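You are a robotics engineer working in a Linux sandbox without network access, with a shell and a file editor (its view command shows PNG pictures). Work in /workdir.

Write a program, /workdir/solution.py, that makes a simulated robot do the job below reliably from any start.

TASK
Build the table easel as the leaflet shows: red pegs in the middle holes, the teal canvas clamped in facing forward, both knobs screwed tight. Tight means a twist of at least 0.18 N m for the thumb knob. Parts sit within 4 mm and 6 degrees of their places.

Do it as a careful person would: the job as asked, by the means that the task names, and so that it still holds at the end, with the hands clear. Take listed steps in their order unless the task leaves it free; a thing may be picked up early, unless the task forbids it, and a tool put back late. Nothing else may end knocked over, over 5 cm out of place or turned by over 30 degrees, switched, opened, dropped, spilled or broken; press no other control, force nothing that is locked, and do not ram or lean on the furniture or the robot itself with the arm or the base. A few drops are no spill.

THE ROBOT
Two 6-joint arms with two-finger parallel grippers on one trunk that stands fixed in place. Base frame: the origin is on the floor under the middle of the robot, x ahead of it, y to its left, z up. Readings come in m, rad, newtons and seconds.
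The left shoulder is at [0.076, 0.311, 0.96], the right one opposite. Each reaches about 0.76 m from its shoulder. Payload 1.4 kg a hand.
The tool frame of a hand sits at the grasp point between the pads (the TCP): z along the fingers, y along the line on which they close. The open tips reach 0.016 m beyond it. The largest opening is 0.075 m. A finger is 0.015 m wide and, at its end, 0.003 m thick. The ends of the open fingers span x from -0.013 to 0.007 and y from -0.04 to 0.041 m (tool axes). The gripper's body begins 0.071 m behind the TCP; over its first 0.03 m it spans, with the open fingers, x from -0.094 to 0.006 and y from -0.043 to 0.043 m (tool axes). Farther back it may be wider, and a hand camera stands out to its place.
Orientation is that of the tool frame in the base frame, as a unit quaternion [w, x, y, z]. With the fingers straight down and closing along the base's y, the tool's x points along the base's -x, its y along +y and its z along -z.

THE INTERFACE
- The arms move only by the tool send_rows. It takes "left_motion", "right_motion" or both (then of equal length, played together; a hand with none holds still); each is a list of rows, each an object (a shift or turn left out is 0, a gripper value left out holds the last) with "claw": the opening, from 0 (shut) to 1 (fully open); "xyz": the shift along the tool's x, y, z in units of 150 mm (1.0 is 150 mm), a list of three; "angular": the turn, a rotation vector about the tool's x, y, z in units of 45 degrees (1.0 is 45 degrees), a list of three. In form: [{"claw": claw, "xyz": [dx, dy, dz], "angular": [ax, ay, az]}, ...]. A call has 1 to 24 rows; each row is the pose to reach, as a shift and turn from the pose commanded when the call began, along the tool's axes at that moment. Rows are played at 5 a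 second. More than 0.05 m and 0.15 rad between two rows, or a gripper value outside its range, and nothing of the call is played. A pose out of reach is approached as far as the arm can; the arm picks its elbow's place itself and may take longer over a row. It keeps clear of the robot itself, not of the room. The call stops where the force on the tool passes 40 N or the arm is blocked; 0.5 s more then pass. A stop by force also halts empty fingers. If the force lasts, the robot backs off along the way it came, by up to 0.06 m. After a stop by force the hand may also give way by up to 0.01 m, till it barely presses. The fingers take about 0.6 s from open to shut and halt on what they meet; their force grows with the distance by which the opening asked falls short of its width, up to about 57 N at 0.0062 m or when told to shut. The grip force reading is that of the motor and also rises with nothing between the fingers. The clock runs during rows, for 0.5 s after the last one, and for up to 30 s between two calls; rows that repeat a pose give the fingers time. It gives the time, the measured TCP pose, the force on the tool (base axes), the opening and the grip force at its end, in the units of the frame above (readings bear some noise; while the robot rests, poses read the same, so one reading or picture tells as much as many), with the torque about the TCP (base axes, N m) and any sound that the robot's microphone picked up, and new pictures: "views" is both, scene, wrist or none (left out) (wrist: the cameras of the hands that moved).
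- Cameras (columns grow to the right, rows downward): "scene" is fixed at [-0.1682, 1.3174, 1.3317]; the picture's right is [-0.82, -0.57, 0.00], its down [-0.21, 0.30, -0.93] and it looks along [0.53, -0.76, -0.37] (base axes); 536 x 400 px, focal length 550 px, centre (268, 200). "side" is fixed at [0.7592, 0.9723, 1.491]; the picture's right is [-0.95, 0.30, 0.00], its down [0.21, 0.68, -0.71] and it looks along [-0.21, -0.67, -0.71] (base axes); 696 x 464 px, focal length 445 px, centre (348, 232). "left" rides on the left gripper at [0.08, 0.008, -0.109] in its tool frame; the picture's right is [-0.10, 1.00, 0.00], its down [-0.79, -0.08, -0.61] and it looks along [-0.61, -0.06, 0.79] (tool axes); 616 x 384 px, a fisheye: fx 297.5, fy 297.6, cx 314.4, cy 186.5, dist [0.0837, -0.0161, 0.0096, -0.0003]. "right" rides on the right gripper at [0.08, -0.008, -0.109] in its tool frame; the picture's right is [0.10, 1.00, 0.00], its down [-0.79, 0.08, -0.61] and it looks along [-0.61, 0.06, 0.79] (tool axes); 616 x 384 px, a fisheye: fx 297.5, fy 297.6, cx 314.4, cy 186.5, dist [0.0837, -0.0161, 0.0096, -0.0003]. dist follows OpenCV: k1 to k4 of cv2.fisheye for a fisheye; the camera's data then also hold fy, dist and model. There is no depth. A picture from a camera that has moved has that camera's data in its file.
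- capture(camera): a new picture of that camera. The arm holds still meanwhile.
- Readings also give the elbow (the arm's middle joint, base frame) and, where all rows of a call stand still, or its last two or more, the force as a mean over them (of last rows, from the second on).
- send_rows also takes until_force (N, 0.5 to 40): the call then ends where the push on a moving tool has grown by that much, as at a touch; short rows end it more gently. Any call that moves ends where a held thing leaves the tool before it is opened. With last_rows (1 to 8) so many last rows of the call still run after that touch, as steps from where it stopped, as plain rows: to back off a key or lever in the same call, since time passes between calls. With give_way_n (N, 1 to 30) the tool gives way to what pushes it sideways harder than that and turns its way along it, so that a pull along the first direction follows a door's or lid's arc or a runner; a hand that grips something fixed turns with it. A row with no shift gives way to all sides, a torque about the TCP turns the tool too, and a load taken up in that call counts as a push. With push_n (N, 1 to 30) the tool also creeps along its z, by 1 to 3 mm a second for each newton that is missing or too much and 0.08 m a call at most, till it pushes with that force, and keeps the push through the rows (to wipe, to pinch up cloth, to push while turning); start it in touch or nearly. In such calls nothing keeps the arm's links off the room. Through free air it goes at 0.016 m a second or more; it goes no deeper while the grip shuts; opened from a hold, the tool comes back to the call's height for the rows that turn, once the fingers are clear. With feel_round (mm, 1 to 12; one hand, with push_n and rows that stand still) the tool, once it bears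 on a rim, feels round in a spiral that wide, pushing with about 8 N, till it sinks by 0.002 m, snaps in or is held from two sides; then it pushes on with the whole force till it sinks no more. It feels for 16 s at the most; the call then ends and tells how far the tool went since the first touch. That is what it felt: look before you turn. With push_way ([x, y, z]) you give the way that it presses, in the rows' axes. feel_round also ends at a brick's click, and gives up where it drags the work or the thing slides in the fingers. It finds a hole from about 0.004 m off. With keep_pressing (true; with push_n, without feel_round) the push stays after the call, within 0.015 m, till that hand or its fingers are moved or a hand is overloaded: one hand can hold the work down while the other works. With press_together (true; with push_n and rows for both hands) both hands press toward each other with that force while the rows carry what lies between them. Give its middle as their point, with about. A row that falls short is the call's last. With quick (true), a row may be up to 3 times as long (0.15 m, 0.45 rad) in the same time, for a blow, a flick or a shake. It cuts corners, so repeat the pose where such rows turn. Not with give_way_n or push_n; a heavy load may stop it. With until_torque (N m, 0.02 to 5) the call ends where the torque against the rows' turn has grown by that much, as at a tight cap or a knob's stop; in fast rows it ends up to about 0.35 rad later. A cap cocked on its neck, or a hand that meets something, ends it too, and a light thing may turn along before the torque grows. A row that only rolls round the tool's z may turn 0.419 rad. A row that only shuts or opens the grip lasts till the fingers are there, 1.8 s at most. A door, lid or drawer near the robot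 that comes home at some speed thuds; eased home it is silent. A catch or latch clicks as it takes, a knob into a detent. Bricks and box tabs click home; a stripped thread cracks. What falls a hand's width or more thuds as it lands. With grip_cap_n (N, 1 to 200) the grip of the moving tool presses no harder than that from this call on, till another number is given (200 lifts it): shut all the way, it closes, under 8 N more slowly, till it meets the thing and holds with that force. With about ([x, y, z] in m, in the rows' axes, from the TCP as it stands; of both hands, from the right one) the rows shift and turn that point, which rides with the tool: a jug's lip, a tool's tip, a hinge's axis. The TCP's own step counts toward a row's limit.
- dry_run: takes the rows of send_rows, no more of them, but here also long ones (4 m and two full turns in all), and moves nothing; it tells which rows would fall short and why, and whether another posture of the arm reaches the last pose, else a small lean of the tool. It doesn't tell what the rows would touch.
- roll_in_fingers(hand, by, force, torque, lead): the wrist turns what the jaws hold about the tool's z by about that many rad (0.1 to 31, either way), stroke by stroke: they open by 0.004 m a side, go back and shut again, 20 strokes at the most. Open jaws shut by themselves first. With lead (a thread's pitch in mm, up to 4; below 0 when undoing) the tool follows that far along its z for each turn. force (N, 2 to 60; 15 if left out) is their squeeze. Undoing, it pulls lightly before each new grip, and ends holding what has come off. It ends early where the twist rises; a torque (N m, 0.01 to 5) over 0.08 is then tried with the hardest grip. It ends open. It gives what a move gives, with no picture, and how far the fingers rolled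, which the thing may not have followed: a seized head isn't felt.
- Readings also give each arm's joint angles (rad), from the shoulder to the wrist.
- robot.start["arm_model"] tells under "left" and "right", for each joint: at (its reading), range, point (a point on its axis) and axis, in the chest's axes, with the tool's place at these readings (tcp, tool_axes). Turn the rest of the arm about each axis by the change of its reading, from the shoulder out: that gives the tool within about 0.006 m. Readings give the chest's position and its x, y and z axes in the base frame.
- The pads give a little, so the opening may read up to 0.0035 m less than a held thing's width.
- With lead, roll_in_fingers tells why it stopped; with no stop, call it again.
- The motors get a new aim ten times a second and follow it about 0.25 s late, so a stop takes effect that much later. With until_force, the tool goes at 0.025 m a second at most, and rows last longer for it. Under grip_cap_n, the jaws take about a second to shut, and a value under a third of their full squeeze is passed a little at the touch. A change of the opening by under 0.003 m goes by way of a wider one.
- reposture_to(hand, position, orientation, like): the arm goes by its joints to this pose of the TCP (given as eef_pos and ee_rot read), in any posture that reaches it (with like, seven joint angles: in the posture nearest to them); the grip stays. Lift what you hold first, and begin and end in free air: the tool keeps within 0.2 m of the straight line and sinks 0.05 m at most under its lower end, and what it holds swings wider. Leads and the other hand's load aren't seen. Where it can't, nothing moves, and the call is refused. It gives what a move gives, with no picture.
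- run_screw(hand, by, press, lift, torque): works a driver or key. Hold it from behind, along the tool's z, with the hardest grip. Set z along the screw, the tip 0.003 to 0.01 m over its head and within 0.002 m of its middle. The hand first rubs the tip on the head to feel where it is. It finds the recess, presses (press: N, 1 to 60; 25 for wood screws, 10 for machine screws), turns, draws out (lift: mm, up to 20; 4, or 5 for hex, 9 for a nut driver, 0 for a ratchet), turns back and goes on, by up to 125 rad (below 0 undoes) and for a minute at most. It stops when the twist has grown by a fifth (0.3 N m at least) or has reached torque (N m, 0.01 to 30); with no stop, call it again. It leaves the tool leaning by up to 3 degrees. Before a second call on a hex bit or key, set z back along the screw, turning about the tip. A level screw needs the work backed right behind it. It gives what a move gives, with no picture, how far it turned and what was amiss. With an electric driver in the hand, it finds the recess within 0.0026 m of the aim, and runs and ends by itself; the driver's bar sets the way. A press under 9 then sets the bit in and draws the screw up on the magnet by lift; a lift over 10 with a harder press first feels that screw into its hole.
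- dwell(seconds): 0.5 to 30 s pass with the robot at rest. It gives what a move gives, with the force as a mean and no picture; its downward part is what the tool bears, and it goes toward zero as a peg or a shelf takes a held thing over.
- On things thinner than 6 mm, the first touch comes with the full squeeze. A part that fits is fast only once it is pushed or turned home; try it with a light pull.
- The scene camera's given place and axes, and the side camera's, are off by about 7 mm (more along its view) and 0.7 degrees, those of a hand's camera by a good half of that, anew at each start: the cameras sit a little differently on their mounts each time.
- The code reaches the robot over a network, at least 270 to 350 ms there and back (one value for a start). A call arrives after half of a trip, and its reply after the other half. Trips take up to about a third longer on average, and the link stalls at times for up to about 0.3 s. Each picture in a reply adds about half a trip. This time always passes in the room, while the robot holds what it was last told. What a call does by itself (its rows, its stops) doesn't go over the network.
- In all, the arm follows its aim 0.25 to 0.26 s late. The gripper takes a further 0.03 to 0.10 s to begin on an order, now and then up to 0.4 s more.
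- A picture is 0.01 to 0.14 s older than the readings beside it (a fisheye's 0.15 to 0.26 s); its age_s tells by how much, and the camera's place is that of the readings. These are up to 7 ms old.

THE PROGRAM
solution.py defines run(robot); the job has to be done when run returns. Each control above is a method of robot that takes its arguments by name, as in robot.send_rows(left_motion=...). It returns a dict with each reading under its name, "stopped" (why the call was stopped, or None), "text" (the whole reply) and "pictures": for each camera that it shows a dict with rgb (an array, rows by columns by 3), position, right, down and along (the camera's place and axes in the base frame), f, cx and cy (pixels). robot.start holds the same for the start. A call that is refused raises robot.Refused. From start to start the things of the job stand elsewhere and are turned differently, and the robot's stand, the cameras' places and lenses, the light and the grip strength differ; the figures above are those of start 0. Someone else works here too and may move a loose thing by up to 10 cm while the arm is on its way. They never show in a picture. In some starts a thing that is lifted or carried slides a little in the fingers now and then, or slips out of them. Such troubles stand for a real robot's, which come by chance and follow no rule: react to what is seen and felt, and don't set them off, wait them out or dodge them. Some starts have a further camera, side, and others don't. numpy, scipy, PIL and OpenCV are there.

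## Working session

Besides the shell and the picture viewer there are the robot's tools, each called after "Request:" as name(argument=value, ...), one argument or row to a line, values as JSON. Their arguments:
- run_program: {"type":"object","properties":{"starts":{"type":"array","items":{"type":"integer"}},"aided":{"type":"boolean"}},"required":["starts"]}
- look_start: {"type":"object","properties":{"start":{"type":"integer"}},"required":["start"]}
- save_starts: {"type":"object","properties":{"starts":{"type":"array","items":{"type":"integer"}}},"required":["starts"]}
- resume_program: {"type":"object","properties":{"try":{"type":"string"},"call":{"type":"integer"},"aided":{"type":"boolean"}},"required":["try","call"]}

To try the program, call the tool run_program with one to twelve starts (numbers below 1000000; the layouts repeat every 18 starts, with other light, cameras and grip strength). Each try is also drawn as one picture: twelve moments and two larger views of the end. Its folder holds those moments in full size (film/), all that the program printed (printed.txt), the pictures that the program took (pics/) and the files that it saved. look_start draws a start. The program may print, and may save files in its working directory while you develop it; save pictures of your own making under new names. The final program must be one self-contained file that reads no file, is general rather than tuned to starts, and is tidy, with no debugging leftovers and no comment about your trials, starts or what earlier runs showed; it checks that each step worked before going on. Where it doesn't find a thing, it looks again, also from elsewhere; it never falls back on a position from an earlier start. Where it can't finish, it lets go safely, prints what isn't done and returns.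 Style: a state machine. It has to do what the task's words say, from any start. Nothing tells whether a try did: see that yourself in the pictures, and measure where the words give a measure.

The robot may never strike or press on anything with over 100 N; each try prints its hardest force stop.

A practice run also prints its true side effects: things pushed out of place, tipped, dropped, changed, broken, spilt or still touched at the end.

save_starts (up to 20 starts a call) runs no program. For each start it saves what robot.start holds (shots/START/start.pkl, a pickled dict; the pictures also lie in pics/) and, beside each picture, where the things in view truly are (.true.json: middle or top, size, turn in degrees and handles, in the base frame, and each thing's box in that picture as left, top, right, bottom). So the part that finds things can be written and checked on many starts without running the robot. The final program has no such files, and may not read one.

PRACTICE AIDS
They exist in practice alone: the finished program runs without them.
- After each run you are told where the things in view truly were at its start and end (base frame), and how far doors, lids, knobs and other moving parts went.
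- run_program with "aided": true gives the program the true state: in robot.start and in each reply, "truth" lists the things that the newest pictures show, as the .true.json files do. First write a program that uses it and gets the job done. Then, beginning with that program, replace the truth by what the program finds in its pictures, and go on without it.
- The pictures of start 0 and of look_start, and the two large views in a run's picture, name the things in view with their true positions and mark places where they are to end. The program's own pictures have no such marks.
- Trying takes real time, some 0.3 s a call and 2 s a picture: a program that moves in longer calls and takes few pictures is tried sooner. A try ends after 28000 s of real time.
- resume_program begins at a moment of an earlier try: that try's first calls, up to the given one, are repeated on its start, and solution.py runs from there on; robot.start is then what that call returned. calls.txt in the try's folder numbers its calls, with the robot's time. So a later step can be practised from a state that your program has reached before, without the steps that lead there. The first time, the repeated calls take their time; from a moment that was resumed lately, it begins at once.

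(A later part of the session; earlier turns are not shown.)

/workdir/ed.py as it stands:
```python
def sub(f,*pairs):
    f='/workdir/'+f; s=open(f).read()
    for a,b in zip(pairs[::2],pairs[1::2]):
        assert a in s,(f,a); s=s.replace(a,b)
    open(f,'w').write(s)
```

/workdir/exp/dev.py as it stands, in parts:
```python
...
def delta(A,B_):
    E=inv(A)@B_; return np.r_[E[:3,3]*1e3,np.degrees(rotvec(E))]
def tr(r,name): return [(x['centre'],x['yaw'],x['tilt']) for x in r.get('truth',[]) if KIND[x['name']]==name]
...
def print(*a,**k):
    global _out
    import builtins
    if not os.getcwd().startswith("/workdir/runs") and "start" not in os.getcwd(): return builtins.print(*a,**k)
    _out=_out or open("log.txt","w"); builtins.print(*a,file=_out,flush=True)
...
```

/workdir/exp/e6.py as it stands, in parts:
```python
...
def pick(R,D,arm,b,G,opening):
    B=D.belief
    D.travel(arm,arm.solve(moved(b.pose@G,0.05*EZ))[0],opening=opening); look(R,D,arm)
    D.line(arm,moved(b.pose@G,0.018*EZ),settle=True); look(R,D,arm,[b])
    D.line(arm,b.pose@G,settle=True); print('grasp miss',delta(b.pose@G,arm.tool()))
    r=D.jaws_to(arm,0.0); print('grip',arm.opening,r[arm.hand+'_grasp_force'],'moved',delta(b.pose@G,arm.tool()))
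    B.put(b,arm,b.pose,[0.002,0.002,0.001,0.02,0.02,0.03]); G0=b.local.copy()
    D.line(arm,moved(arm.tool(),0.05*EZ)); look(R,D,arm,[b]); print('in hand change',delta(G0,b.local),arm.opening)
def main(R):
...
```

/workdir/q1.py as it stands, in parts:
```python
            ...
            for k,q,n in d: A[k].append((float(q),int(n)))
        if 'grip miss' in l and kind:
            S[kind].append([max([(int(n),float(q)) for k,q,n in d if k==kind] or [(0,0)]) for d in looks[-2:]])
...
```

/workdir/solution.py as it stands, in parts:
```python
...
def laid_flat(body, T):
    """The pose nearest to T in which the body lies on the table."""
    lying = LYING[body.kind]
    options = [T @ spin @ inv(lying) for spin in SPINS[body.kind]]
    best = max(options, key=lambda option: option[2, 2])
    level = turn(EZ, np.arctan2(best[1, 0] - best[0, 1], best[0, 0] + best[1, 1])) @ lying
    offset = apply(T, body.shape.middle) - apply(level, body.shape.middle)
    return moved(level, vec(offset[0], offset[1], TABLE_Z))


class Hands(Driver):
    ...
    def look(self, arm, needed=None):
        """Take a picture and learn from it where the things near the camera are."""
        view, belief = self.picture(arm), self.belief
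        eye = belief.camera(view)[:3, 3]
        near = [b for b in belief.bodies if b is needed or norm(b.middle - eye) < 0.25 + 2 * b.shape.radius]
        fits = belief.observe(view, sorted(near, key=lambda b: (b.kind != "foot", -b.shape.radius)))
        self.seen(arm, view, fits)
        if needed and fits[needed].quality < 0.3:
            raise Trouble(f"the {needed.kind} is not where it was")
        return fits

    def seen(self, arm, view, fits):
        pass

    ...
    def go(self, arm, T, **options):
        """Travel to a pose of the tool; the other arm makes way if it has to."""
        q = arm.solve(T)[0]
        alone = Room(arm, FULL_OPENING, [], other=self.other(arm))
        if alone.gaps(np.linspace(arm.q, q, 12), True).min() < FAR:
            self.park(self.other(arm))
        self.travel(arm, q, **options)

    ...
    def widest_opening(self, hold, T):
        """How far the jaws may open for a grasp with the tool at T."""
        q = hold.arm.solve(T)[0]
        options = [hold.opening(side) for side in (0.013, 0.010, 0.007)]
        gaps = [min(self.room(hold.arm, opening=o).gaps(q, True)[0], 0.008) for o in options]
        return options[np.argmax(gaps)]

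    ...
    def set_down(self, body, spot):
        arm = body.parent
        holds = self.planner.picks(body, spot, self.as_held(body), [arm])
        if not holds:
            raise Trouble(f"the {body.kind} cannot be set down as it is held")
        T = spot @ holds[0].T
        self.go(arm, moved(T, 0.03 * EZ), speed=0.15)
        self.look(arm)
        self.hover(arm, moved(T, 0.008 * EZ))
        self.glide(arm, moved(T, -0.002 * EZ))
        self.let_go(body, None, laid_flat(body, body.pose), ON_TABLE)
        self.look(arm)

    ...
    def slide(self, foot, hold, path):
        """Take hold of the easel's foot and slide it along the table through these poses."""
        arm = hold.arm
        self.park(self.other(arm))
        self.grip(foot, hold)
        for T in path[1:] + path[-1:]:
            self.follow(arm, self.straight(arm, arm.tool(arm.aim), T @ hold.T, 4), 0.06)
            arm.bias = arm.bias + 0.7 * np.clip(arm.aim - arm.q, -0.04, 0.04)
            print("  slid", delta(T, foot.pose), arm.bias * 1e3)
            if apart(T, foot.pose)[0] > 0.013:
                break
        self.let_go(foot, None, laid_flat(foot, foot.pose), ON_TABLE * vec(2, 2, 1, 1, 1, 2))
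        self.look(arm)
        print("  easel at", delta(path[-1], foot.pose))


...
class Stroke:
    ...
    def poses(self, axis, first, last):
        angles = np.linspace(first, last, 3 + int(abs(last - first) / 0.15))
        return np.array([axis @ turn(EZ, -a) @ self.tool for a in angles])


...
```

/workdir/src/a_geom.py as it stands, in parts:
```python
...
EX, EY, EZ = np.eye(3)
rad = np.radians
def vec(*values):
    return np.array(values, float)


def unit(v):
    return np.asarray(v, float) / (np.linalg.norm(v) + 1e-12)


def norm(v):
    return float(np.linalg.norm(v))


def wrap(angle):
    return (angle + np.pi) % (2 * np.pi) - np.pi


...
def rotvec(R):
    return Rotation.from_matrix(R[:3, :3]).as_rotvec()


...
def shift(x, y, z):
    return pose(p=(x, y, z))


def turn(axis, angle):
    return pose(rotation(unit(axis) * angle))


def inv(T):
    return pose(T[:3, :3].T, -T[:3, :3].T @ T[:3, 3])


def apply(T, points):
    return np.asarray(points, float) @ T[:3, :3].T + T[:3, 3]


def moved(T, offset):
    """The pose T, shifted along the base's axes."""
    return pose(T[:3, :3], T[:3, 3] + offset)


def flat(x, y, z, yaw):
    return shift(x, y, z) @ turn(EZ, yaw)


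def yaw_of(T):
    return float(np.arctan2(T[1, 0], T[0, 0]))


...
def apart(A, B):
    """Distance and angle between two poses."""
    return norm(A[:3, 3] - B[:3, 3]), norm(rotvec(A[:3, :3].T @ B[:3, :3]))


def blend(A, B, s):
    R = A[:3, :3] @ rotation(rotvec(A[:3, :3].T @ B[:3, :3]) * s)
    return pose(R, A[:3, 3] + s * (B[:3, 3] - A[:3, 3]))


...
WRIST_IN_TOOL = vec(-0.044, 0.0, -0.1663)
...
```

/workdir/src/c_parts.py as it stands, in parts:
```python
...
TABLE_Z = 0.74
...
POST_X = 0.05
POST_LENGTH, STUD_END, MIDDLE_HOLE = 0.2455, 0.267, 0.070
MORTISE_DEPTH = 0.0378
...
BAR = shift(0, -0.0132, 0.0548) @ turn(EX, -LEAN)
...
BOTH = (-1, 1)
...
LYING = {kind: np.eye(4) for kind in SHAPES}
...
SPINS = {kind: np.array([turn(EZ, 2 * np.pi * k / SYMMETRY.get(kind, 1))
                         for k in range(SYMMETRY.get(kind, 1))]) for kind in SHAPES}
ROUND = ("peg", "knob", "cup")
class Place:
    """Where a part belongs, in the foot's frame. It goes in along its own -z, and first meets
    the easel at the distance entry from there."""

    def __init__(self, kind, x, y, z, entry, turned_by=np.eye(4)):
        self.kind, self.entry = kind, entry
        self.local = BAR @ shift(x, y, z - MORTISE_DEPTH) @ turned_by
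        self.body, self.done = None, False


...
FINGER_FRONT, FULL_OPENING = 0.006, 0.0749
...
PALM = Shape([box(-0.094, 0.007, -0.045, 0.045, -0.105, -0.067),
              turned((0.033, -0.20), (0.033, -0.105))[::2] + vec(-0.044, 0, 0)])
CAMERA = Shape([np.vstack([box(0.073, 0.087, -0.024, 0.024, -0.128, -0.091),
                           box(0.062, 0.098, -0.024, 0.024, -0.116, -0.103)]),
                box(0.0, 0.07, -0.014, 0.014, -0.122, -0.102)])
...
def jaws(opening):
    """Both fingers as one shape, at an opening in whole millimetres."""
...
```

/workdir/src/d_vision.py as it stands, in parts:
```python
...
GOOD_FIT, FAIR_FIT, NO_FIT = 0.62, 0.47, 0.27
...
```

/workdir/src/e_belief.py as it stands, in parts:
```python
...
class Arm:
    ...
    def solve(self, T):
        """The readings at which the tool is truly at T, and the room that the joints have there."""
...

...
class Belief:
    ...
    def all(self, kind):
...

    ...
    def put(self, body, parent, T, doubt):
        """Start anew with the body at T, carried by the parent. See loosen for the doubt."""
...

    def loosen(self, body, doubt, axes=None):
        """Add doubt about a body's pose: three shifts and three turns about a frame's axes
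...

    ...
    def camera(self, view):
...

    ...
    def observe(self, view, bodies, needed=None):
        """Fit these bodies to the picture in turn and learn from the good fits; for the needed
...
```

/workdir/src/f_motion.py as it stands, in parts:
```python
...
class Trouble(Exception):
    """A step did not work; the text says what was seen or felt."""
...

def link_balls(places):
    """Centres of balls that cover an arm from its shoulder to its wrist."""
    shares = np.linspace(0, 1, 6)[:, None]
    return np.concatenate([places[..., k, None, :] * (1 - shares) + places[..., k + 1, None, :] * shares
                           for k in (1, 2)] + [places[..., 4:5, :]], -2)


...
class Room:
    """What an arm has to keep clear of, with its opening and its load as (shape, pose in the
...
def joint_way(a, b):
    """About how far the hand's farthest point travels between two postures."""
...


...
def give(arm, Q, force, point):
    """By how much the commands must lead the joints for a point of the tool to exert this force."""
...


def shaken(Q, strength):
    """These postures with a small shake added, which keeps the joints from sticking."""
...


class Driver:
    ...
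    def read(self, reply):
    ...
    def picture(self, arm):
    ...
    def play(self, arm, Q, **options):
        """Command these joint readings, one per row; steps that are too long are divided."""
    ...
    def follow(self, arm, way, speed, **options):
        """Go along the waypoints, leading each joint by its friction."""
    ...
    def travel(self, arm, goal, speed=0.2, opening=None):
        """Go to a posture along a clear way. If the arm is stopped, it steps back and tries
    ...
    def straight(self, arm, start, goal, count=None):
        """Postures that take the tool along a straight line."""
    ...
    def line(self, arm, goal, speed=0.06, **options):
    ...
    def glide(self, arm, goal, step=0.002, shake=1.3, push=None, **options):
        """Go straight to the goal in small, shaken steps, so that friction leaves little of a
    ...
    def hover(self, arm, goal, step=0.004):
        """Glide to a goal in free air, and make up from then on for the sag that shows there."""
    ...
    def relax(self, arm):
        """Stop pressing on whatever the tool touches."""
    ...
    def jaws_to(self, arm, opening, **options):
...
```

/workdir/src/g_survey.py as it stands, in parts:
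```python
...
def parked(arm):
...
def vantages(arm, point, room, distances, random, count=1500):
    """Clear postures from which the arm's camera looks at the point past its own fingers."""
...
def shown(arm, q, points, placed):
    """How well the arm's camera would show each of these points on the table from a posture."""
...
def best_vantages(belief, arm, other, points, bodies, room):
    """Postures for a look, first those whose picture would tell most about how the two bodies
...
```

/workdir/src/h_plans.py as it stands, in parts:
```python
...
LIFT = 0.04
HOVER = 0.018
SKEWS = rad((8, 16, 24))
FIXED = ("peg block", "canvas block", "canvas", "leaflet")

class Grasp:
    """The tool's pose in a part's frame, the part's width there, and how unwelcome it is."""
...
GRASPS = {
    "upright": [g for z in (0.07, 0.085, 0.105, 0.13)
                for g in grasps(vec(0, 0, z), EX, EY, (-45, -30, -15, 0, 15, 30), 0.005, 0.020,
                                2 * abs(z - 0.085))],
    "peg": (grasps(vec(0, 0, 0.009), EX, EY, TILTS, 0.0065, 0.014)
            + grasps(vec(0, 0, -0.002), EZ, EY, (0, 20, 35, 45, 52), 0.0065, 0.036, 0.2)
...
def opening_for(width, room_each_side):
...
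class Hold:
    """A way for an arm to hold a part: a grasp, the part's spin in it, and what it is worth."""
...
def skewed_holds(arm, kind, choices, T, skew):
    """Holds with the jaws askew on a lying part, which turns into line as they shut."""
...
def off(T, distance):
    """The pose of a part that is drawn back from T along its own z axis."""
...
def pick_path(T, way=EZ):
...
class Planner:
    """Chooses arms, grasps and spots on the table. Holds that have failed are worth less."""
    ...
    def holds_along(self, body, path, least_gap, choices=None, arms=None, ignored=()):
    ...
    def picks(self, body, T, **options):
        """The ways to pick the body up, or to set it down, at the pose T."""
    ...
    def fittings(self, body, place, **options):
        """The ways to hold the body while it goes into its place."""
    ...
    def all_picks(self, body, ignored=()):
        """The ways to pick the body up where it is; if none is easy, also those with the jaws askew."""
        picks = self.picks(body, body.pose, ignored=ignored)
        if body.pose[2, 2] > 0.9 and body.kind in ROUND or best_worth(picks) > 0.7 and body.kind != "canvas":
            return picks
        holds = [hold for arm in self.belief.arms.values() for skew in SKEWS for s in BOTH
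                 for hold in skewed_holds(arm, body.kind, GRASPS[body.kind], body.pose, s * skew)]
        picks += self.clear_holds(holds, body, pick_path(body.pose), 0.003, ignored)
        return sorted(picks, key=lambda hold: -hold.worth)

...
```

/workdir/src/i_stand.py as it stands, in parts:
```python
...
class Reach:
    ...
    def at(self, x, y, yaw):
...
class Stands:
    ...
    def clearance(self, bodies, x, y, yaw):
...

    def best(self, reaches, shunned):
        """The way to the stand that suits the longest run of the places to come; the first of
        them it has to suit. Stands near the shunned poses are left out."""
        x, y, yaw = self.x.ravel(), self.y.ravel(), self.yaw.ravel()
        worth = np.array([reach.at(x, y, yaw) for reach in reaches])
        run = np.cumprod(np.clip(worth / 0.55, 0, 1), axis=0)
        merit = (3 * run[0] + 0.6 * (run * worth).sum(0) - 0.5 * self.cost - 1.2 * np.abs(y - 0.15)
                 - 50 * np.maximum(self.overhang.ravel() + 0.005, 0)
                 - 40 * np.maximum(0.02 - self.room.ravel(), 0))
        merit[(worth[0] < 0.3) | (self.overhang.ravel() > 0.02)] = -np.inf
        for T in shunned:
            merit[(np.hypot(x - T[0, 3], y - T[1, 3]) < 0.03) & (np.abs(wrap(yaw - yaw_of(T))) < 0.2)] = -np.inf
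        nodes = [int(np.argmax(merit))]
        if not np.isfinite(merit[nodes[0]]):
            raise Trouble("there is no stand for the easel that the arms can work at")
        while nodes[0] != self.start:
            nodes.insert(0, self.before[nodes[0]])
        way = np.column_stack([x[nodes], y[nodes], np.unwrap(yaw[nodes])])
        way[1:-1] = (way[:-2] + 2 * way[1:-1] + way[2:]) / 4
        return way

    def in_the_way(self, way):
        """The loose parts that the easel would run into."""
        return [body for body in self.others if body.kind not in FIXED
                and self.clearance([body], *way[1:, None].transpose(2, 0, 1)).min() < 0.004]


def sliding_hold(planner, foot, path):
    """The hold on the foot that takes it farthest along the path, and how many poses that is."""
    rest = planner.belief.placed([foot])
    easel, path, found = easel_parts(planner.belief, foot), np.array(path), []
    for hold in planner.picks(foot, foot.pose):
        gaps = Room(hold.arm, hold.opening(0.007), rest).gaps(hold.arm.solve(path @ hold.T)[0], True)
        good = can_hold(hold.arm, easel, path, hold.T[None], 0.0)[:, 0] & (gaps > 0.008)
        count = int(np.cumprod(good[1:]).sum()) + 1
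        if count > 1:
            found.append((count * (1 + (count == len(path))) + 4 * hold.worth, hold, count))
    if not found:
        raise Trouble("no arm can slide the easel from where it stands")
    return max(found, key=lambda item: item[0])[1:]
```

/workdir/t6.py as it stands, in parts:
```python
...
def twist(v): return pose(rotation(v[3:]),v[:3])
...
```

```bash
cd /workdir && python3 - <<'EOF'
from ed import sub
sub('src/h_plans.py','''        holds = [hold for arm in self.belief.arms.values() for skew in SKEWS for s in BOTH
                 for hold in skewed_holds(arm, body.kind, GRASPS[body.kind], body.pose, s * skew)]''','''        choices = [grasp for grasp in GRASPS[body.kind] if grasp.width == GRASPS[body.kind][0].width]
        holds = [hold for arm in self.belief.arms.values() for skew in SKEWS for s in BOTH
                 for hold in skewed_holds(arm, body.kind, choices, body.pose, s * skew)]''')
s=open('src/i_stand.py').read()
a=s.index('    def best(self'); b=s.index('    def in_the_way')
s=s[:a]+'''    def ways(self, reaches, shunned):
        """The ways to stands that suit the first of the places to come; first those that suit
        the longest run of them. Stands near the shunned poses are left out."""
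        x, y, yaw = self.x.ravel(), self.y.ravel(), self.yaw.ravel()
        worth = np.array([reach.at(x, y, yaw) for reach in reaches])
        run = np.cumprod(np.clip(worth / 0.55, 0, 1), axis=0)
        merit = (3 * run[0] + 0.6 * (run * worth).sum(0) - 0.5 * self.cost - 1.2 * np.abs(y - 0.15)
                 - 50 * np.maximum(self.overhang.ravel() + 0.005, 0)
                 - 40 * np.maximum(0.02 - self.room.ravel(), 0))
        merit[(worth[0] < 0.3) | (self.overhang.ravel() > 0.02)] = -np.inf
        while True:
            for T in shunned:
                merit[(np.hypot(x - T[0, 3], y - T[1, 3]) < 0.035) & (np.abs(wrap(yaw - yaw_of(T))) < 0.3)] = -np.inf
            nodes = [int(np.argmax(merit))]
            if not np.isfinite(merit[nodes[0]]):
                return
            while nodes[0] != self.start:
                nodes.insert(0, self.before[nodes[0]])
            way = np.column_stack([x[nodes], y[nodes], np.unwrap(yaw[nodes])])
            way[1:-1] = (way[:-2] + 2 * way[1:-1] + way[2:]) / 4
            way = [flat(a, b, TABLE_Z, c) for a, b, c in way]
            shunned = way[-1:]
            yield way

    def in_the_way(self, way):
        """The loose parts that the easel would run into."""
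        x, y, yaw = np.array([[(T[0, 3], T[1, 3], yaw_of(T))] for T in way[1:] + way[-1:]]).transpose(2, 0, 1)
        return [body for body in self.others
                if body.kind not in FIXED and self.clearance([body], x, y, yaw).min() < 0.004]


'''+s[s.index('def sliding_hold'):]
s=s.replace('''    """The hold on the foot that takes it farthest along the path, and how many poses that is."""''','''    """The hold on the foot that takes it farthest along the path, and how many poses that is;
    None if there is none."""''').replace('''    if not found:
        raise Trouble("no arm can slide the easel from where it stands")
    return max(found, key=lambda item: item[0])[1:]''','''    return max(found, key=lambda item: item[0])[1:] if found else None''')
open('src/i_stand.py','w').write(s)
EOF
cat > src/j_hands.py <<'EOF'
from i_stand import *

# ---------------------------------------------------------------- handling parts

ON_TABLE = vec(0.002, 0.002, 2e-4, 1e-3, 1e-3, 0.02)
IN_HAND = vec(0.0015, 0.0005, 0.0015, 0.012, 0.03, 0.012)
BUMPED = vec(0.001, 0.001, 0, 0, 0, 0.008)
LOST = 2


def laid_flat(body, T):
    """The pose nearest to T in which the body lies on the table."""
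    lying = LYING[body.kind]
    options = [T @ spin @ inv(lying) for spin in SPINS[body.kind]]
    best = max(options, key=lambda option: option[2, 2])
    level = turn(EZ, np.arctan2(best[1, 0] - best[0, 1], best[0, 0] + best[1, 1])) @ lying
    offset = apply(T, body.shape.middle) - apply(level, body.shape.middle)
    return moved(level, vec(offset[0], offset[1], TABLE_Z))


def table_points(belief, region):
    x, y = np.meshgrid(np.linspace(*region[:2], 16), np.linspace(*region[2:], 20))
    points = np.column_stack([x.ravel(), y.ravel(), np.full(x.size, TABLE_Z + 0.015)])
    return points[belief.table.depth(points) < 0] if belief.table else points


class Hands(Driver):
    """Looks at parts, picks them up, sets them down and slides the easel."""

    def __init__(self, robot):
        super().__init__(robot)
        self.planner, self.views = Planner(self.belief), {}

    def look(self, arm, needed=None):
        """Take a picture and learn from it where the things near the camera are. Tells how well
        the needed body fits the picture."""
        view = self.views[arm] = self.picture(arm)
        eye = self.belief.camera(view)[:3, 3]
        near = [b for b in self.belief.bodies if b is needed or norm(b.middle - eye) < 0.25 + 2 * b.shape.radius]
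        fits = self.belief.observe(view, sorted(near, key=lambda b: (b.kind != "foot", -b.shape.radius)), needed)
        self.seen(arm, view, fits)  #D
        return fits.get(needed)

    def lose(self, body, text):
        body.missed = LOST
        raise Trouble(f"the {body.kind} {text}")

    def cover(self, points, count):
        """Take up to so many pictures that between them show these points on the table."""
        views, wanted, random = [], np.ones(len(points)), self.belief.random
        for _ in range(count):
            options, placed = [], self.belief.placed(self.arms.values())
            for arm in self.arms.values():
                room = self.room(arm)
                room.other = None
                for target in random.choice(points, 4, p=wanted / wanted.sum()):
                    options += [(shown(arm, q, points, placed), arm, q)
                                for q in vantages(arm, target, room, (0.17, 0.42), random)[:8]]
            for shows, arm, q in sorted(options, key=lambda option: -option[0] @ wanted)[:3]:
                try:
                    self.park(self.other(arm))
                    self.travel(arm, q, opening=None if self.belief.held(arm) else FULL_OPENING)
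                except Trouble:
                    continue
                self.look(arm)
                views.append(self.views[arm])
                wanted *= 1 - 0.9 * shows
                break
            if len(views) > 1 and wanted.mean() < 0.12:
                break
        return views

    def watch(self, arm, points, bodies, lines=()):
        """Bring the arm's camera to a good look at two bodies, clear of the poses that the other
        hand is to go through. Tells whether it could."""
        other, room = self.other(arm), self.room(arm, FULL_OPENING)
        held = self.belief.held(other)
        room.obstacles += [(shape, T) for T in lines for shape in (jaws(40), PALM, CAMERA)]
        room.obstacles += [(held.shape, T @ held.local) for T in lines if held]
        for q in best_vantages(self.belief, arm, other, points, bodies, room)[:4]:
            try:
                self.travel(arm, q, opening=FULL_OPENING)
                return True
            except Trouble:
                pass
        return False

    def park(self, arm):
        if joint_way(arm.q, parked(arm)) > 0.03:
            self.travel(arm, parked(arm))

    def go(self, arm, T, **options):
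        """Travel to a pose of the tool; the other arm makes way if it has to."""
        q = arm.solve(T)[0]
        alone = self.room(arm, FULL_OPENING)
        alone.obstacles = []
        way = np.linspace(arm.q, q, 12)
        near_other = alone.gaps(way, True)
        alone.other = None
        if (near_other < alone.gaps(way, True)).any():
            self.park(self.other(arm))
        self.travel(arm, q, **options)

    def withdraw(self, arm):
        """Take the hand straight away from the things round it."""
        T, room, best = arm.tool(), self.room(arm), None
        x, z = T[:3, 0], T[:3, 2]
        for way in (EZ, EZ - z, -z, x - z, -x - z, x, -x, 0.4 * x - z, -0.4 * x - z):
            for length in (0.03, 0.05):
                goal = moved(T, unit(way) * length)
                Q, spare = arm.solve(np.array([blend(T, goal, s) for s in np.linspace(0, 1, 8)]))
                gaps = room.gaps(Q, True)
                worth = (min(room.gaps(Q[-1])[0], 0.02) + 3 * min(gaps.min() - min(gaps[0], 0.004), 0)
                         + 0.1 * min(spare.min() - 0.03, 0) - 0.05 * length)
                if best is None or worth > best[0]:
                    best = worth, goal
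        arm.bias = np.zeros(6)
        self.line(arm, best[1], 0.05)

    def widest_opening(self, hold, T):
        """How far the jaws may open for a grasp with the tool at T."""
        q = hold.arm.solve(T)[0]
        options = [hold.opening(side) for side in (0.013, 0.010, 0.007)]
        gaps = [min(self.room(hold.arm, o).gaps(q, True)[0], 0.008) for o in options]
        return options[np.argmax(gaps)]

    def grip(self, body, hold, way=EZ):
        """Take hold of a body where it is, coming in against this way."""
        arm, belief = hold.arm, self.belief
        if body.parent is None:
            belief.loosen(body, ON_TABLE * vec(1, 1, 0, 0, 0, 1))
        opening = self.widest_opening(hold, body.pose @ hold.T)
        self.go(arm, moved(body.pose @ hold.T, LIFT * way), opening=opening)
        first = self.look(arm, body)
        if first.lines > 10 and first.quality < NO_FIT:
            self.lose(body, "is not where it was")
        self.hover(arm, moved(body.pose @ hold.T, 0.018 * way))
        second = self.look(arm, body)
        if second.lines > 10 and max(first.quality, second.quality) < FAIR_FIT:
            self.lose(body, "does not lie as it did")
        self.close_on(body, hold.arm, hold.T, hold.grasp.width, hold.skew)
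        slid = (inv(body.pose @ hold.T) @ arm.tool())[:3, 3] * vec(1, 0, 1)
        belief.put(body, arm, arm.tool() @ inv(hold.grasp.T @ shift(*slid)), np.zeros(6))
        belief.loosen(body, IN_HAND, arm.tool())
        belief.loosen(body, (0, 0, 0, 0, 0, hold.skew / 3), shift(*arm.tool()[:3, 3]))

    def close_on(self, body, arm, tool, width, skew=0.0):
        """Glide to this pose on the body and shut the jaws; they have to meet it at this width."""
        for _ in range(3):
            self.glide(arm, body.pose @ tool, 0.004)
            miss = apart(arm.tool(), body.pose @ tool)[0]
            if miss < 0.002:
                break
        print("  grip miss", delta(body.pose @ tool, arm.tool()))  #D
        if miss > 0.006:
            raise Trouble(f"the fingers stop {miss * 1000:.0f} mm from their place on the {body.kind}")
        before = arm.opening
        self.jaws_to(arm, 0.0)
        shut = arm.opening
        print("  opening %.1f" % (shut * 1e3))  #D
        if not -0.004 < shut - width < 0.002 + 0.015 * abs(skew):
            self.jaws_to(arm, before)
            self.lose(body, f"should hold the jaws {width * 1000:.0f} mm apart, but they shut to {shut * 1000:.0f} mm")

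    def pick(self, body, hold):
        belief = self.belief
        blocks = [b for b in belief.all("canvas block") if body.kind == "canvas" and norm(b.middle - body.middle) < 0.06]
        offsets = [inv(body.pose) @ block.pose for block in blocks]
        self.grip(body, hold)
        for block, offset in zip(blocks, offsets):
            belief.put(block, None, laid_flat(block, body.pose @ offset), ON_TABLE * vec(2, 2, 1, 1, 1, 3))
        before = body.local  #D
        self.line(hold.arm, moved(hold.arm.tool(), LIFT * EZ))
        self.look(hold.arm, body)
        print("  in hand change", delta(before, body.local))  #D

    def as_held(self, body):
        """The hold in which the body now truly sits."""
        return Hold(body.parent, Grasp(inv(body.local), body.parent.opening + 0.001, 0.0), np.eye(4), 1.0)

    def let_go(self, body, parent, T, doubt):
        arm = body.parent
        self.relax(arm)
        self.belief.put(body, parent, T, doubt)
        self.jaws_to(arm, opening_for(arm.opening, 0.007))
        arm.bias = np.zeros(6)

    def set_down(self, body, spot):
        arm, grasp = body.parent, self.as_held(body).grasp
        tools = [moved(spot, rise * EZ) @ hold.T for rise in (0, 0.003, 0.006)
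                 for hold in self.planner.picks(body, moved(spot, rise * EZ), choices=[grasp], arms=[arm])
                 if abs((spot @ hold.T)[2, 1]) < 0.2]
        if not tools:
            raise Trouble(f"the {body.kind} cannot be set down as it is held")
        self.go(arm, moved(tools[0], 0.03 * EZ), speed=0.15)
        self.look(arm, body)
        self.hover(arm, moved(tools[0], 0.008 * EZ))
        self.glide(arm, moved(tools[0], -0.002 * EZ))
        self.let_go(body, None, laid_flat(body, body.pose), ON_TABLE)
        self.withdraw(arm)
        if self.look(arm, body).quality < NO_FIT:
            body.missed = LOST

    def slide(self, foot, hold, path):
        """Take hold of the easel's foot and slide it along the table through these poses."""
        arm = hold.arm
        self.park(self.other(arm))
        self.grip(foot, hold)
        try:
            for T in path[1:] + path[-1:]:
                self.follow(arm, self.straight(arm, arm.tool(arm.aim), T @ hold.T, 4), 0.06)
                arm.bias = arm.bias + 0.7 * np.clip(arm.aim - arm.q, -0.04, 0.04)
                print("  slid", delta(T, foot.pose), arm.bias * 1e3)  #D
                if apart(T, foot.pose)[0] > 0.013:
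                    break
        finally:
            self.let_go(foot, None, laid_flat(foot, foot.pose), ON_TABLE * vec(2, 2, 1, 1, 1, 2))
        self.withdraw(arm)
        self.look(arm, foot)
        print("  easel at", delta(path[-1], foot.pose))  #D
EOF
cat > src/k_fitting.py <<'EOF'
from j_hands import *

# ---------------------------------------------------------------- fitting a part into its place

GAP = 0.006
THREADED = ("ledge", "clamp", "rail")
RINGS = (0.0015, 0.0025, 0.0035, 0.0045, 0.002, 0.003)

# How far past its entry a part has to get to be surely in, and the force that takes it in.
ENTERING = {"upright": (0.008, 2.0), "peg": (0.008, 1.2), "ledge": (0.02, 0.4), "canvas": (0.003, 0.0),
            "clamp": (0.02, 0.4), "rail": (0.007, 0.8), "knob": (0.002, 0.6), "cup": (0.006, 0.6)}


def misplacement(body, place):
    """How far a part on the easel is from its place: its middle's shift along the place's axes,
    and its angle."""
    E = inv(place.local) @ body.local
    E = E @ nearest_spin(body.kind, inv(E))
    return apply(E, body.shape.middle) - body.shape.middle, norm(rotvec(E))


def nearest_spin(kind, T):
    """Of the turns that leave a part the same, the one nearest to T."""
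    if kind in ROUND:
        return turn(EZ, np.arctan2(T[1, 0] - T[0, 1], T[0, 0] + T[1, 1]))
    return min(SPINS[kind], key=lambda spin: norm(rotvec(inv(spin) @ T)))


class Fitting:
    """A part on its way into its place. Its depth is how far it still has to go."""

    def __init__(self, hands, body, place):
        self.hands, self.belief, self.body, self.place = hands, hands.belief, body, place
        self.foot, self.arm, self.watcher = hands.belief.all("foot")[0], None, None
        self.spin, self.beside, self.entered = np.eye(4), np.zeros(3), False
        self.uprights = sorted((b for b in self.belief.all("upright") if b.parent is self.foot and b is not body),
                               key=lambda b: abs(b.local[0, 3] - place.local[0, 3]))

    def axis_at(self, depth):
        """The place's frame at this depth, following the uprights as they truly stand."""
        T = self.foot.pose @ off(self.place.local, depth)
        if self.body.kind in THREADED + ("peg", "knob"):
            errors = []
            for upright in self.uprights[:1 + (self.body.kind in THREADED)]:
                ideal = self.foot.pose @ BAR @ shift(np.sign(upright.local[0, 3]) * POST_X, 0, -MORTISE_DEPTH)
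                level = min(apply(inv(ideal), T[:3, 3])[2], STUD_END) * EZ
                errors.append(apply(upright.pose, level) - apply(ideal, level))
            T = moved(T, np.mean(errors, axis=0))
        return T

    def part_at(self, depth):
        return self.axis_at(depth) @ self.spin

    def tool_at(self, depth):
        return moved(self.part_at(depth), self.axes() @ self.beside) @ inv(self.body.local)

    def axes(self):
        return (self.foot.pose @ self.place.local)[:3, :3]

    def depth(self):
        return (inv(self.axis_at(0)) @ self.body.pose)[2, 3]

    def tips(self):
        """The points of the part that meet the easel first."""
        if self.body.kind in THREADED:
            return [apply(inv(self.place.local @ self.spin) @ BAR, (s * POST_X, 0, 0)) * vec(1, 1, 0) for s in BOTH]
        return [vec(0, 0, -0.02 * (self.body.kind == "peg"))]

    def misses(self):
        """How far those points are beside their way, along the place's axes."""
        tips = self.tips()
        return (apply(self.body.pose, tips) - apply(self.part_at(self.depth()), tips)) @ self.axes() * vec(1, 1, 0)

    def push(self, force):
        return -force * self.axes()[:, 2], apply(self.body.local, np.mean(self.tips(), axis=0))

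    def look(self):
        return [self.hands.look(arm, self.body) for arm in (self.arm, self.watcher) if arm]

    def recheck(self):
        """Look again after a touch. Once the part is in, the easel guides it better than the
        pictures do; only the canvas has no guides at its sides."""
        self.belief.loosen(self.foot, BUMPED)
        self.belief.loosen(self.body, IN_HAND * 0.7, self.arm.tool())
        self.look()
        if self.entered and self.body.kind != "canvas":
            self.beside = np.clip(self.misses().mean(0), -0.004, 0.004)
        print("seen", delta(self.part_at(0), self.body.pose), tr(self.hands.robot.last, self.body.kind))  #D

    def get_watched(self, depth):
        other = self.hands.other(self.arm)
        mate = self.uprights[0] if self.body.kind != "upright" else self.foot
        lines = [self.tool_at(d) for d in np.linspace(0, self.place.entry + GAP, 4)] if self.body.parent is self.arm else []
        self.watcher = None
        if self.hands.watch(other, apply(self.part_at(depth), self.tips()), [self.body, mate], lines):
            self.watcher = other
            self.hands.look(other, self.body)

    def choose_spin(self):
        holds = self.hands.planner.fittings(self.body, self.place, arms=[self.arm],
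                                            choices=[self.hands.as_held(self.body).grasp])
        if not holds:
            raise Trouble(f"the {self.body.kind} cannot go into its place as it is held")
        self.spin = holds[0].spin

    def approach(self):
        self.arm = self.body.parent
        self.choose_spin()
        self.hands.go(self.arm, self.tool_at(self.place.entry + HOVER), speed=0.12)
        self.belief.loosen(self.body, IN_HAND / 2, self.arm.tool())
        self.hands.look(self.arm, self.body)
        self.get_watched(self.place.entry)

    def line_up(self):
        for _ in range(3):
            self.hands.hover(self.arm, self.tool_at(self.place.entry + GAP))
            if max(fit.quality for fit in self.look()) < NO_FIT:
                raise Trouble(f"the {self.body.kind} does not sit in the fingers as it did")
            print("lined", delta(self.part_at(self.place.entry), self.body.pose), "bias", self.arm.bias * 1e3)  #D
            miss = np.linalg.norm(self.misses() - self.beside, axis=1).max()
            if miss < 0.0018 and abs(self.depth() - self.place.entry - GAP) < 0.003:
                return

    def circle(self, radius, force):
        """Rub the part lightly round its aim, so that it drops in where the hole truly is."""
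        angles = np.arange(12) * 2 * np.pi / 10
        tool = self.tool_at(self.place.entry - 0.003)
        Q = self.arm.solve(np.array([moved(tool, self.axes() @ vec(np.cos(a), np.sin(a), 0) * radius)
                                     for a in angles]))[0]
        self.hands.play(self.arm, shaken(Q + give(self.arm, Q, *self.push(force)), np.full(len(Q), 1.4)))
        print(" ring %.1f" % (radius * 1e3), delta(self.part_at(0), self.body.pose))  #D

    def advance(self, goal, force, stride=0.005, patience=4):
        """Work the part in to this depth in short pushes, so that the soft wrist cannot cant it;
        shake harder while it sticks. Tells whether it got there."""
        stalls, least = 0, stride
        while stalls < patience:
            before = self.depth()
            aim = max(before - stride, goal - 0.002)
            self.hands.glide(self.arm, self.tool_at(aim), 0.003, 1.4 + 0.4 * stalls, self.push(force))
            print(" adv %.1f" % (aim * 1e3), delta(self.part_at(0), self.body.pose))  #D
            if self.depth() < goal + 0.0005:
                return True
            stalls = stalls + 1 if before - self.depth() < 0.0012 else 0
            stride = min(stride * 1.6, 0.02) if self.depth() < aim + 0.002 else least
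        return False

    def feel_way_in(self):
        """Come down on the entry and search round it. Tells whether the part went in."""
        entry, (bite, force) = self.place.entry, ENTERING[self.body.kind]
        self.hands.glide(self.arm, self.tool_at(entry - 0.003), 0.002, push=self.push(force / 2))
        print(" in", delta(self.part_at(0), self.body.pose))  #D
        for radius in (0,) + RINGS:
            if radius:
                self.circle(radius, force)
            if self.depth() < entry - 0.002 or not radius:
                self.beside = np.clip(self.misses().mean(0), -0.004, 0.004) * bool(radius)
                self.advance(entry - bite, force, 0.004, 2)
                if self.depth() < entry - 0.75 * bite:
                    self.recheck()
                    return self.depth() < entry - 0.7 * bite
                self.beside = np.zeros(3)
        return False

    def enter(self):
        for attempt in range(5):
            self.beside = np.zeros(3)
            if attempt % 2:
                self.get_watched(self.place.entry)
            self.line_up()
            if self.feel_way_in():
                self.entered = True
                self.beside = np.clip(self.misses().mean(0), -0.004, 0.004) * (self.body.kind != "canvas")
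                print("  entered", self.body.kind, attempt, self.beside[:2] * 1e3)  #D
                return
            self.back_out(GAP)
            self.belief.loosen(self.foot, BUMPED)
            self.belief.loosen(self.body, IN_HAND * 0.7, self.arm.tool())
        raise Trouble(f"the {self.body.kind} does not go into its place")

    def back_out(self, gap):
        """Draw the part straight back until it is so far before its entry."""
        self.arm.aim = self.arm.q
        way = max(self.place.entry + gap - self.depth(), 0) * self.axes()[:, 2]
        self.hands.glide(self.arm, moved(self.arm.tool(), way), 0.003)

    def push_home(self, harder=0.0):
        force = harder + (1.5 if self.body.kind in ("upright", "peg") else 0.2)
        if self.depth() > 0.05:
            self.advance(self.depth() - 0.03, force)
            self.recheck()
        for extra in (0.0, 1.0, 2.5):
            self.advance(-0.001, force + extra, patience=3)
            self.recheck()
            if self.depth() < 0.0015:
                return

    def release(self):
        """Let go of the part on the easel, where it may still drop, and see where it rests."""
        hands, body, belief = self.hands, self.body, self.belief
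        depth = max(self.depth(), 0.0)
        hands.let_go(body, self.foot, self.axis_at(depth) @ nearest_spin(body.kind, inv(self.axis_at(0)) @ body.pose),
                     np.zeros(6))
        self.place.body = body
        belief.loosen(body, (0.0015, 0.0015, 0.0015 + min(depth, 0.005), 0.015, 0.015, 0.01), body.pose)
        belief.loosen(self.foot, BUMPED)
        self.look()
        print("released", delta(self.part_at(0), body.pose), tr(hands.robot.last, body.kind), tr(hands.robot.last, "foot"))  #D

    def install(self):
        """Bring the held part to its place, put it in and take the hand away."""
        self.approach()
        self.enter()
        self.push_home()
        self.release()
        self.hands.withdraw(self.arm)

    def reseat(self):
        """Take hold again of a part that is not quite home, and push it home."""
        way = self.axes()[:, 2]
        holds = self.hands.planner.holds_along(self.body, pick_path(self.body.pose, way), 0.0015)
        if not holds:
            raise Trouble(f"no hand can get at the {self.body.kind} to push it home")
        self.arm, self.entered = holds[0].arm, True
        self.hands.grip(self.body, holds[0], way)
        self.spin = nearest_spin(self.body.kind, inv(self.axis_at(0)) @ self.body.pose)
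        self.get_watched(self.depth())
        self.recheck()
        self.push_home(1.0)
        self.release()
        self.hands.withdraw(self.arm)
EOF
cat > src/l_screwing.py <<'EOF'
from k_fitting import *

# ---------------------------------------------------------------- screwing a knob on

ROLLS = rad(np.arange(0, 720, 6))
KNOB_WIDTH, KNOB_OPENING, PITCH = 0.0275, 0.042, 0.001
TWIST = 0.25
SHORTEST_STROKE = rad(45)


class Stroke:
    """A turn of the hand about a knob's axis, clockwise from the first angle to the last."""

    def __init__(self, arm, tool, first, last):
        self.arm, self.tool, self.first, self.last = arm, tool, first, last
        sweep = norm(apply(tool, WRIST_IN_TOOL)[:2])
        self.worth = min(last - first, 3.2) - 6 * sweep

    def tool_at(self, angle):
        return turn(EZ, -angle) @ self.tool

    def angle_now(self, axis):
        middle = (self.first + self.last) / 2
        return middle + wrap(-yaw_of(inv(axis) @ self.arm.tool() @ inv(self.tool)) - middle)

    def postures(self, axis, first, last):
        angles = np.linspace(first, last, 3 + int(abs(last - first) / 0.15))
        return self.arm.solve(np.array([axis @ self.tool_at(a) for a in angles]))[0]


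def longest_stroke(room, axes, tool):
    """The longest turn that the arm can make with this tool pose on a knob at each of these poses."""
    spins, good = np.array([turn(EZ, -a) for a in ROLLS[:len(ROLLS) // 2]]), True
    for axis in axes:
        Q, spare = room.arm.solve(axis @ spins @ tool)
        good = good & (spare > 0.08)
        if good.any():
            good[good] = room.gaps(Q[good]) > 0.003
    runs, count = ndimage.label(np.tile(good, 2))
    run = ROLLS[runs == 1 + np.argmax(np.bincount(runs)[1:])] if count else np.zeros(1)
    return Stroke(room.arm, tool, run[0], run[-1])


class Screwing(Fitting):
    """Sets a knob on its stud and turns it, stroke by stroke, until it is tight."""

    stroke = None

    def stroke_with(self, arm, tool, depths):
        room = Room(arm, KNOB_OPENING, self.belief.placed([self.body]))
        return longest_stroke(room, [self.axis_at(depth) for depth in depths], tool)

    def choose_spin(self):
        self.stroke = self.stroke_with(self.arm, inv(self.body.local), (self.place.entry + HOVER, 0.004))
        if self.stroke.last - self.stroke.first < rad(20):
            raise Trouble("the knob cannot be turned on its stud as it is held")
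        self.spin = turn(EZ, -self.stroke.first)

    def clear_stroke(self):
        """Keep the watching arm out of the turning hand's way."""
        Q = self.stroke.postures(self.axis_at(self.depth()), self.stroke.first, self.stroke.last)
        if Room(self.arm, KNOB_OPENING, [], other=self.hands.other(self.arm)).gaps(Q).min() < 0.015:
            self.hands.park(self.hands.other(self.arm))
            self.watcher = None

    def install(self):
        """Set the held knob on its stud and give it a first turn, so that the thread takes."""
        self.approach()
        self.enter()
        self.advance(0.002, 0.6, 0.003, 2)
        self.clear_stroke()
        self.turn_knob(self.depth(), 0.12)
        self.release()
        self.hands.withdraw(self.arm)

    def turn_knob(self, depth, speed):
        """One stroke with the knob in the jaws. Tells how far it went and whether the twist ended it."""
        stroke, axis = self.stroke, self.axis_at(depth - 0.0015)
        first, stopped = stroke.angle_now(axis), False
        try:
            self.hands.follow(self.arm, stroke.postures(axis, first, stroke.last), speed, until_torque=TWIST)
        except Stopped as stop:
            if "torque" not in str(stop):
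                raise
            stopped = True
        return stroke.angle_now(axis) - first, stopped

    def tighten(self):
        """Turn the knob on its stud until it rests on the rail and twice resists the full twist."""
        hands, knob, way = self.hands, self.body, self.axes()[:, 2]
        self.stroke = stroke = max((self.stroke_with(arm, grasp.T, (self.depth() + 0.03, self.depth(), 0.0))
                                    for arm in hands.arms.values() for grasp in GRASPS["knob"]),
                                   key=lambda option: option.worth)
        if stroke.last - stroke.first < SHORTEST_STROKE:
            raise Unsuited("no hand has room to turn the knob")
        self.arm, self.watcher = arm, _ = stroke.arm, None
        print("  stroke", arm.hand, np.degrees([stroke.first, stroke.last, np.arccos(-stroke.tool[2, 2])]))  #D
        self.clear_stroke()
        hands.go(arm, self.axis_at(self.depth() + 0.03) @ stroke.tool_at(stroke.first), opening=KNOB_OPENING)
        self.see_knob()
        hands.hover(arm, self.axis_at(self.depth() + 0.012) @ stroke.tool_at(stroke.first))
        stops = 0
        for count in range(int(12 * 2 * np.pi / (stroke.last - stroke.first))):
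            if count % 3 == 0 or stops:
                self.see_knob()
            depth = self.depth()
            hands.close_on(knob, arm, inv(knob.pose) @ self.axis_at(depth) @ stroke.tool_at(stroke.first), KNOB_WIDTH)
            try:
                turned_by, stopped = self.turn_knob(depth, 0.14 if depth > 0.0015 else 0.09)
            finally:
                hands.relax(arm)
                hands.jaws_to(arm, KNOB_OPENING)
            knob.local = off(knob.local, -min(turned_by / (2 * np.pi) * PITCH, max(depth, 0)))
            self.belief.loosen(knob, (0, 0, 0.0003, 0, 0, 0), knob.pose)
            self.belief.loosen(self.foot, BUMPED * (2 if stopped else 0.5))
            print("  turned %.0f" % np.degrees(turned_by), stopped, "depth %.1f" % (depth * 1e3), tr(hands.robot.last, "knob"))  #D
            stops = stops + 1 if stopped else 0
            if stops > 1 and turned_by < rad(40) or stops > 3:
                break
            axis = self.axis_at(self.depth())
            hands.follow(arm, stroke.postures(axis, stroke.angle_now(axis), stroke.first), 0.2)
        self.see_knob()
        hands.line(arm, moved(arm.tool(), 0.035 * way))
        if stops < 2:
            raise Trouble("the knob turns on and on without getting tight")
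        if self.depth() > 0.002:
            raise Trouble(f"the knob sticks {self.depth() * 1000:.0f} mm above the rail")

    def see_knob(self):
        fit = self.hands.look(self.arm, self.body)
        if fit.lines > 10 and fit.quality < NO_FIT:
            self.hands.lose(self.body, "is not on its stud")
EOF
python3 - <<'EOF'
import sys; sys.path.insert(0,'/workdir')
from ed import sub
sub('src/f_motion.py','''def link_balls(''','''class Unsuited(Trouble):
    """The easel does not stand well for a step."""


def link_balls(''')
sub('src/l_screwing.py','''        self.arm, self.watcher = arm, _ = stroke.arm, None
''','''        self.arm = arm = stroke.arm
''')
EOF
```

```text
(no output)
```

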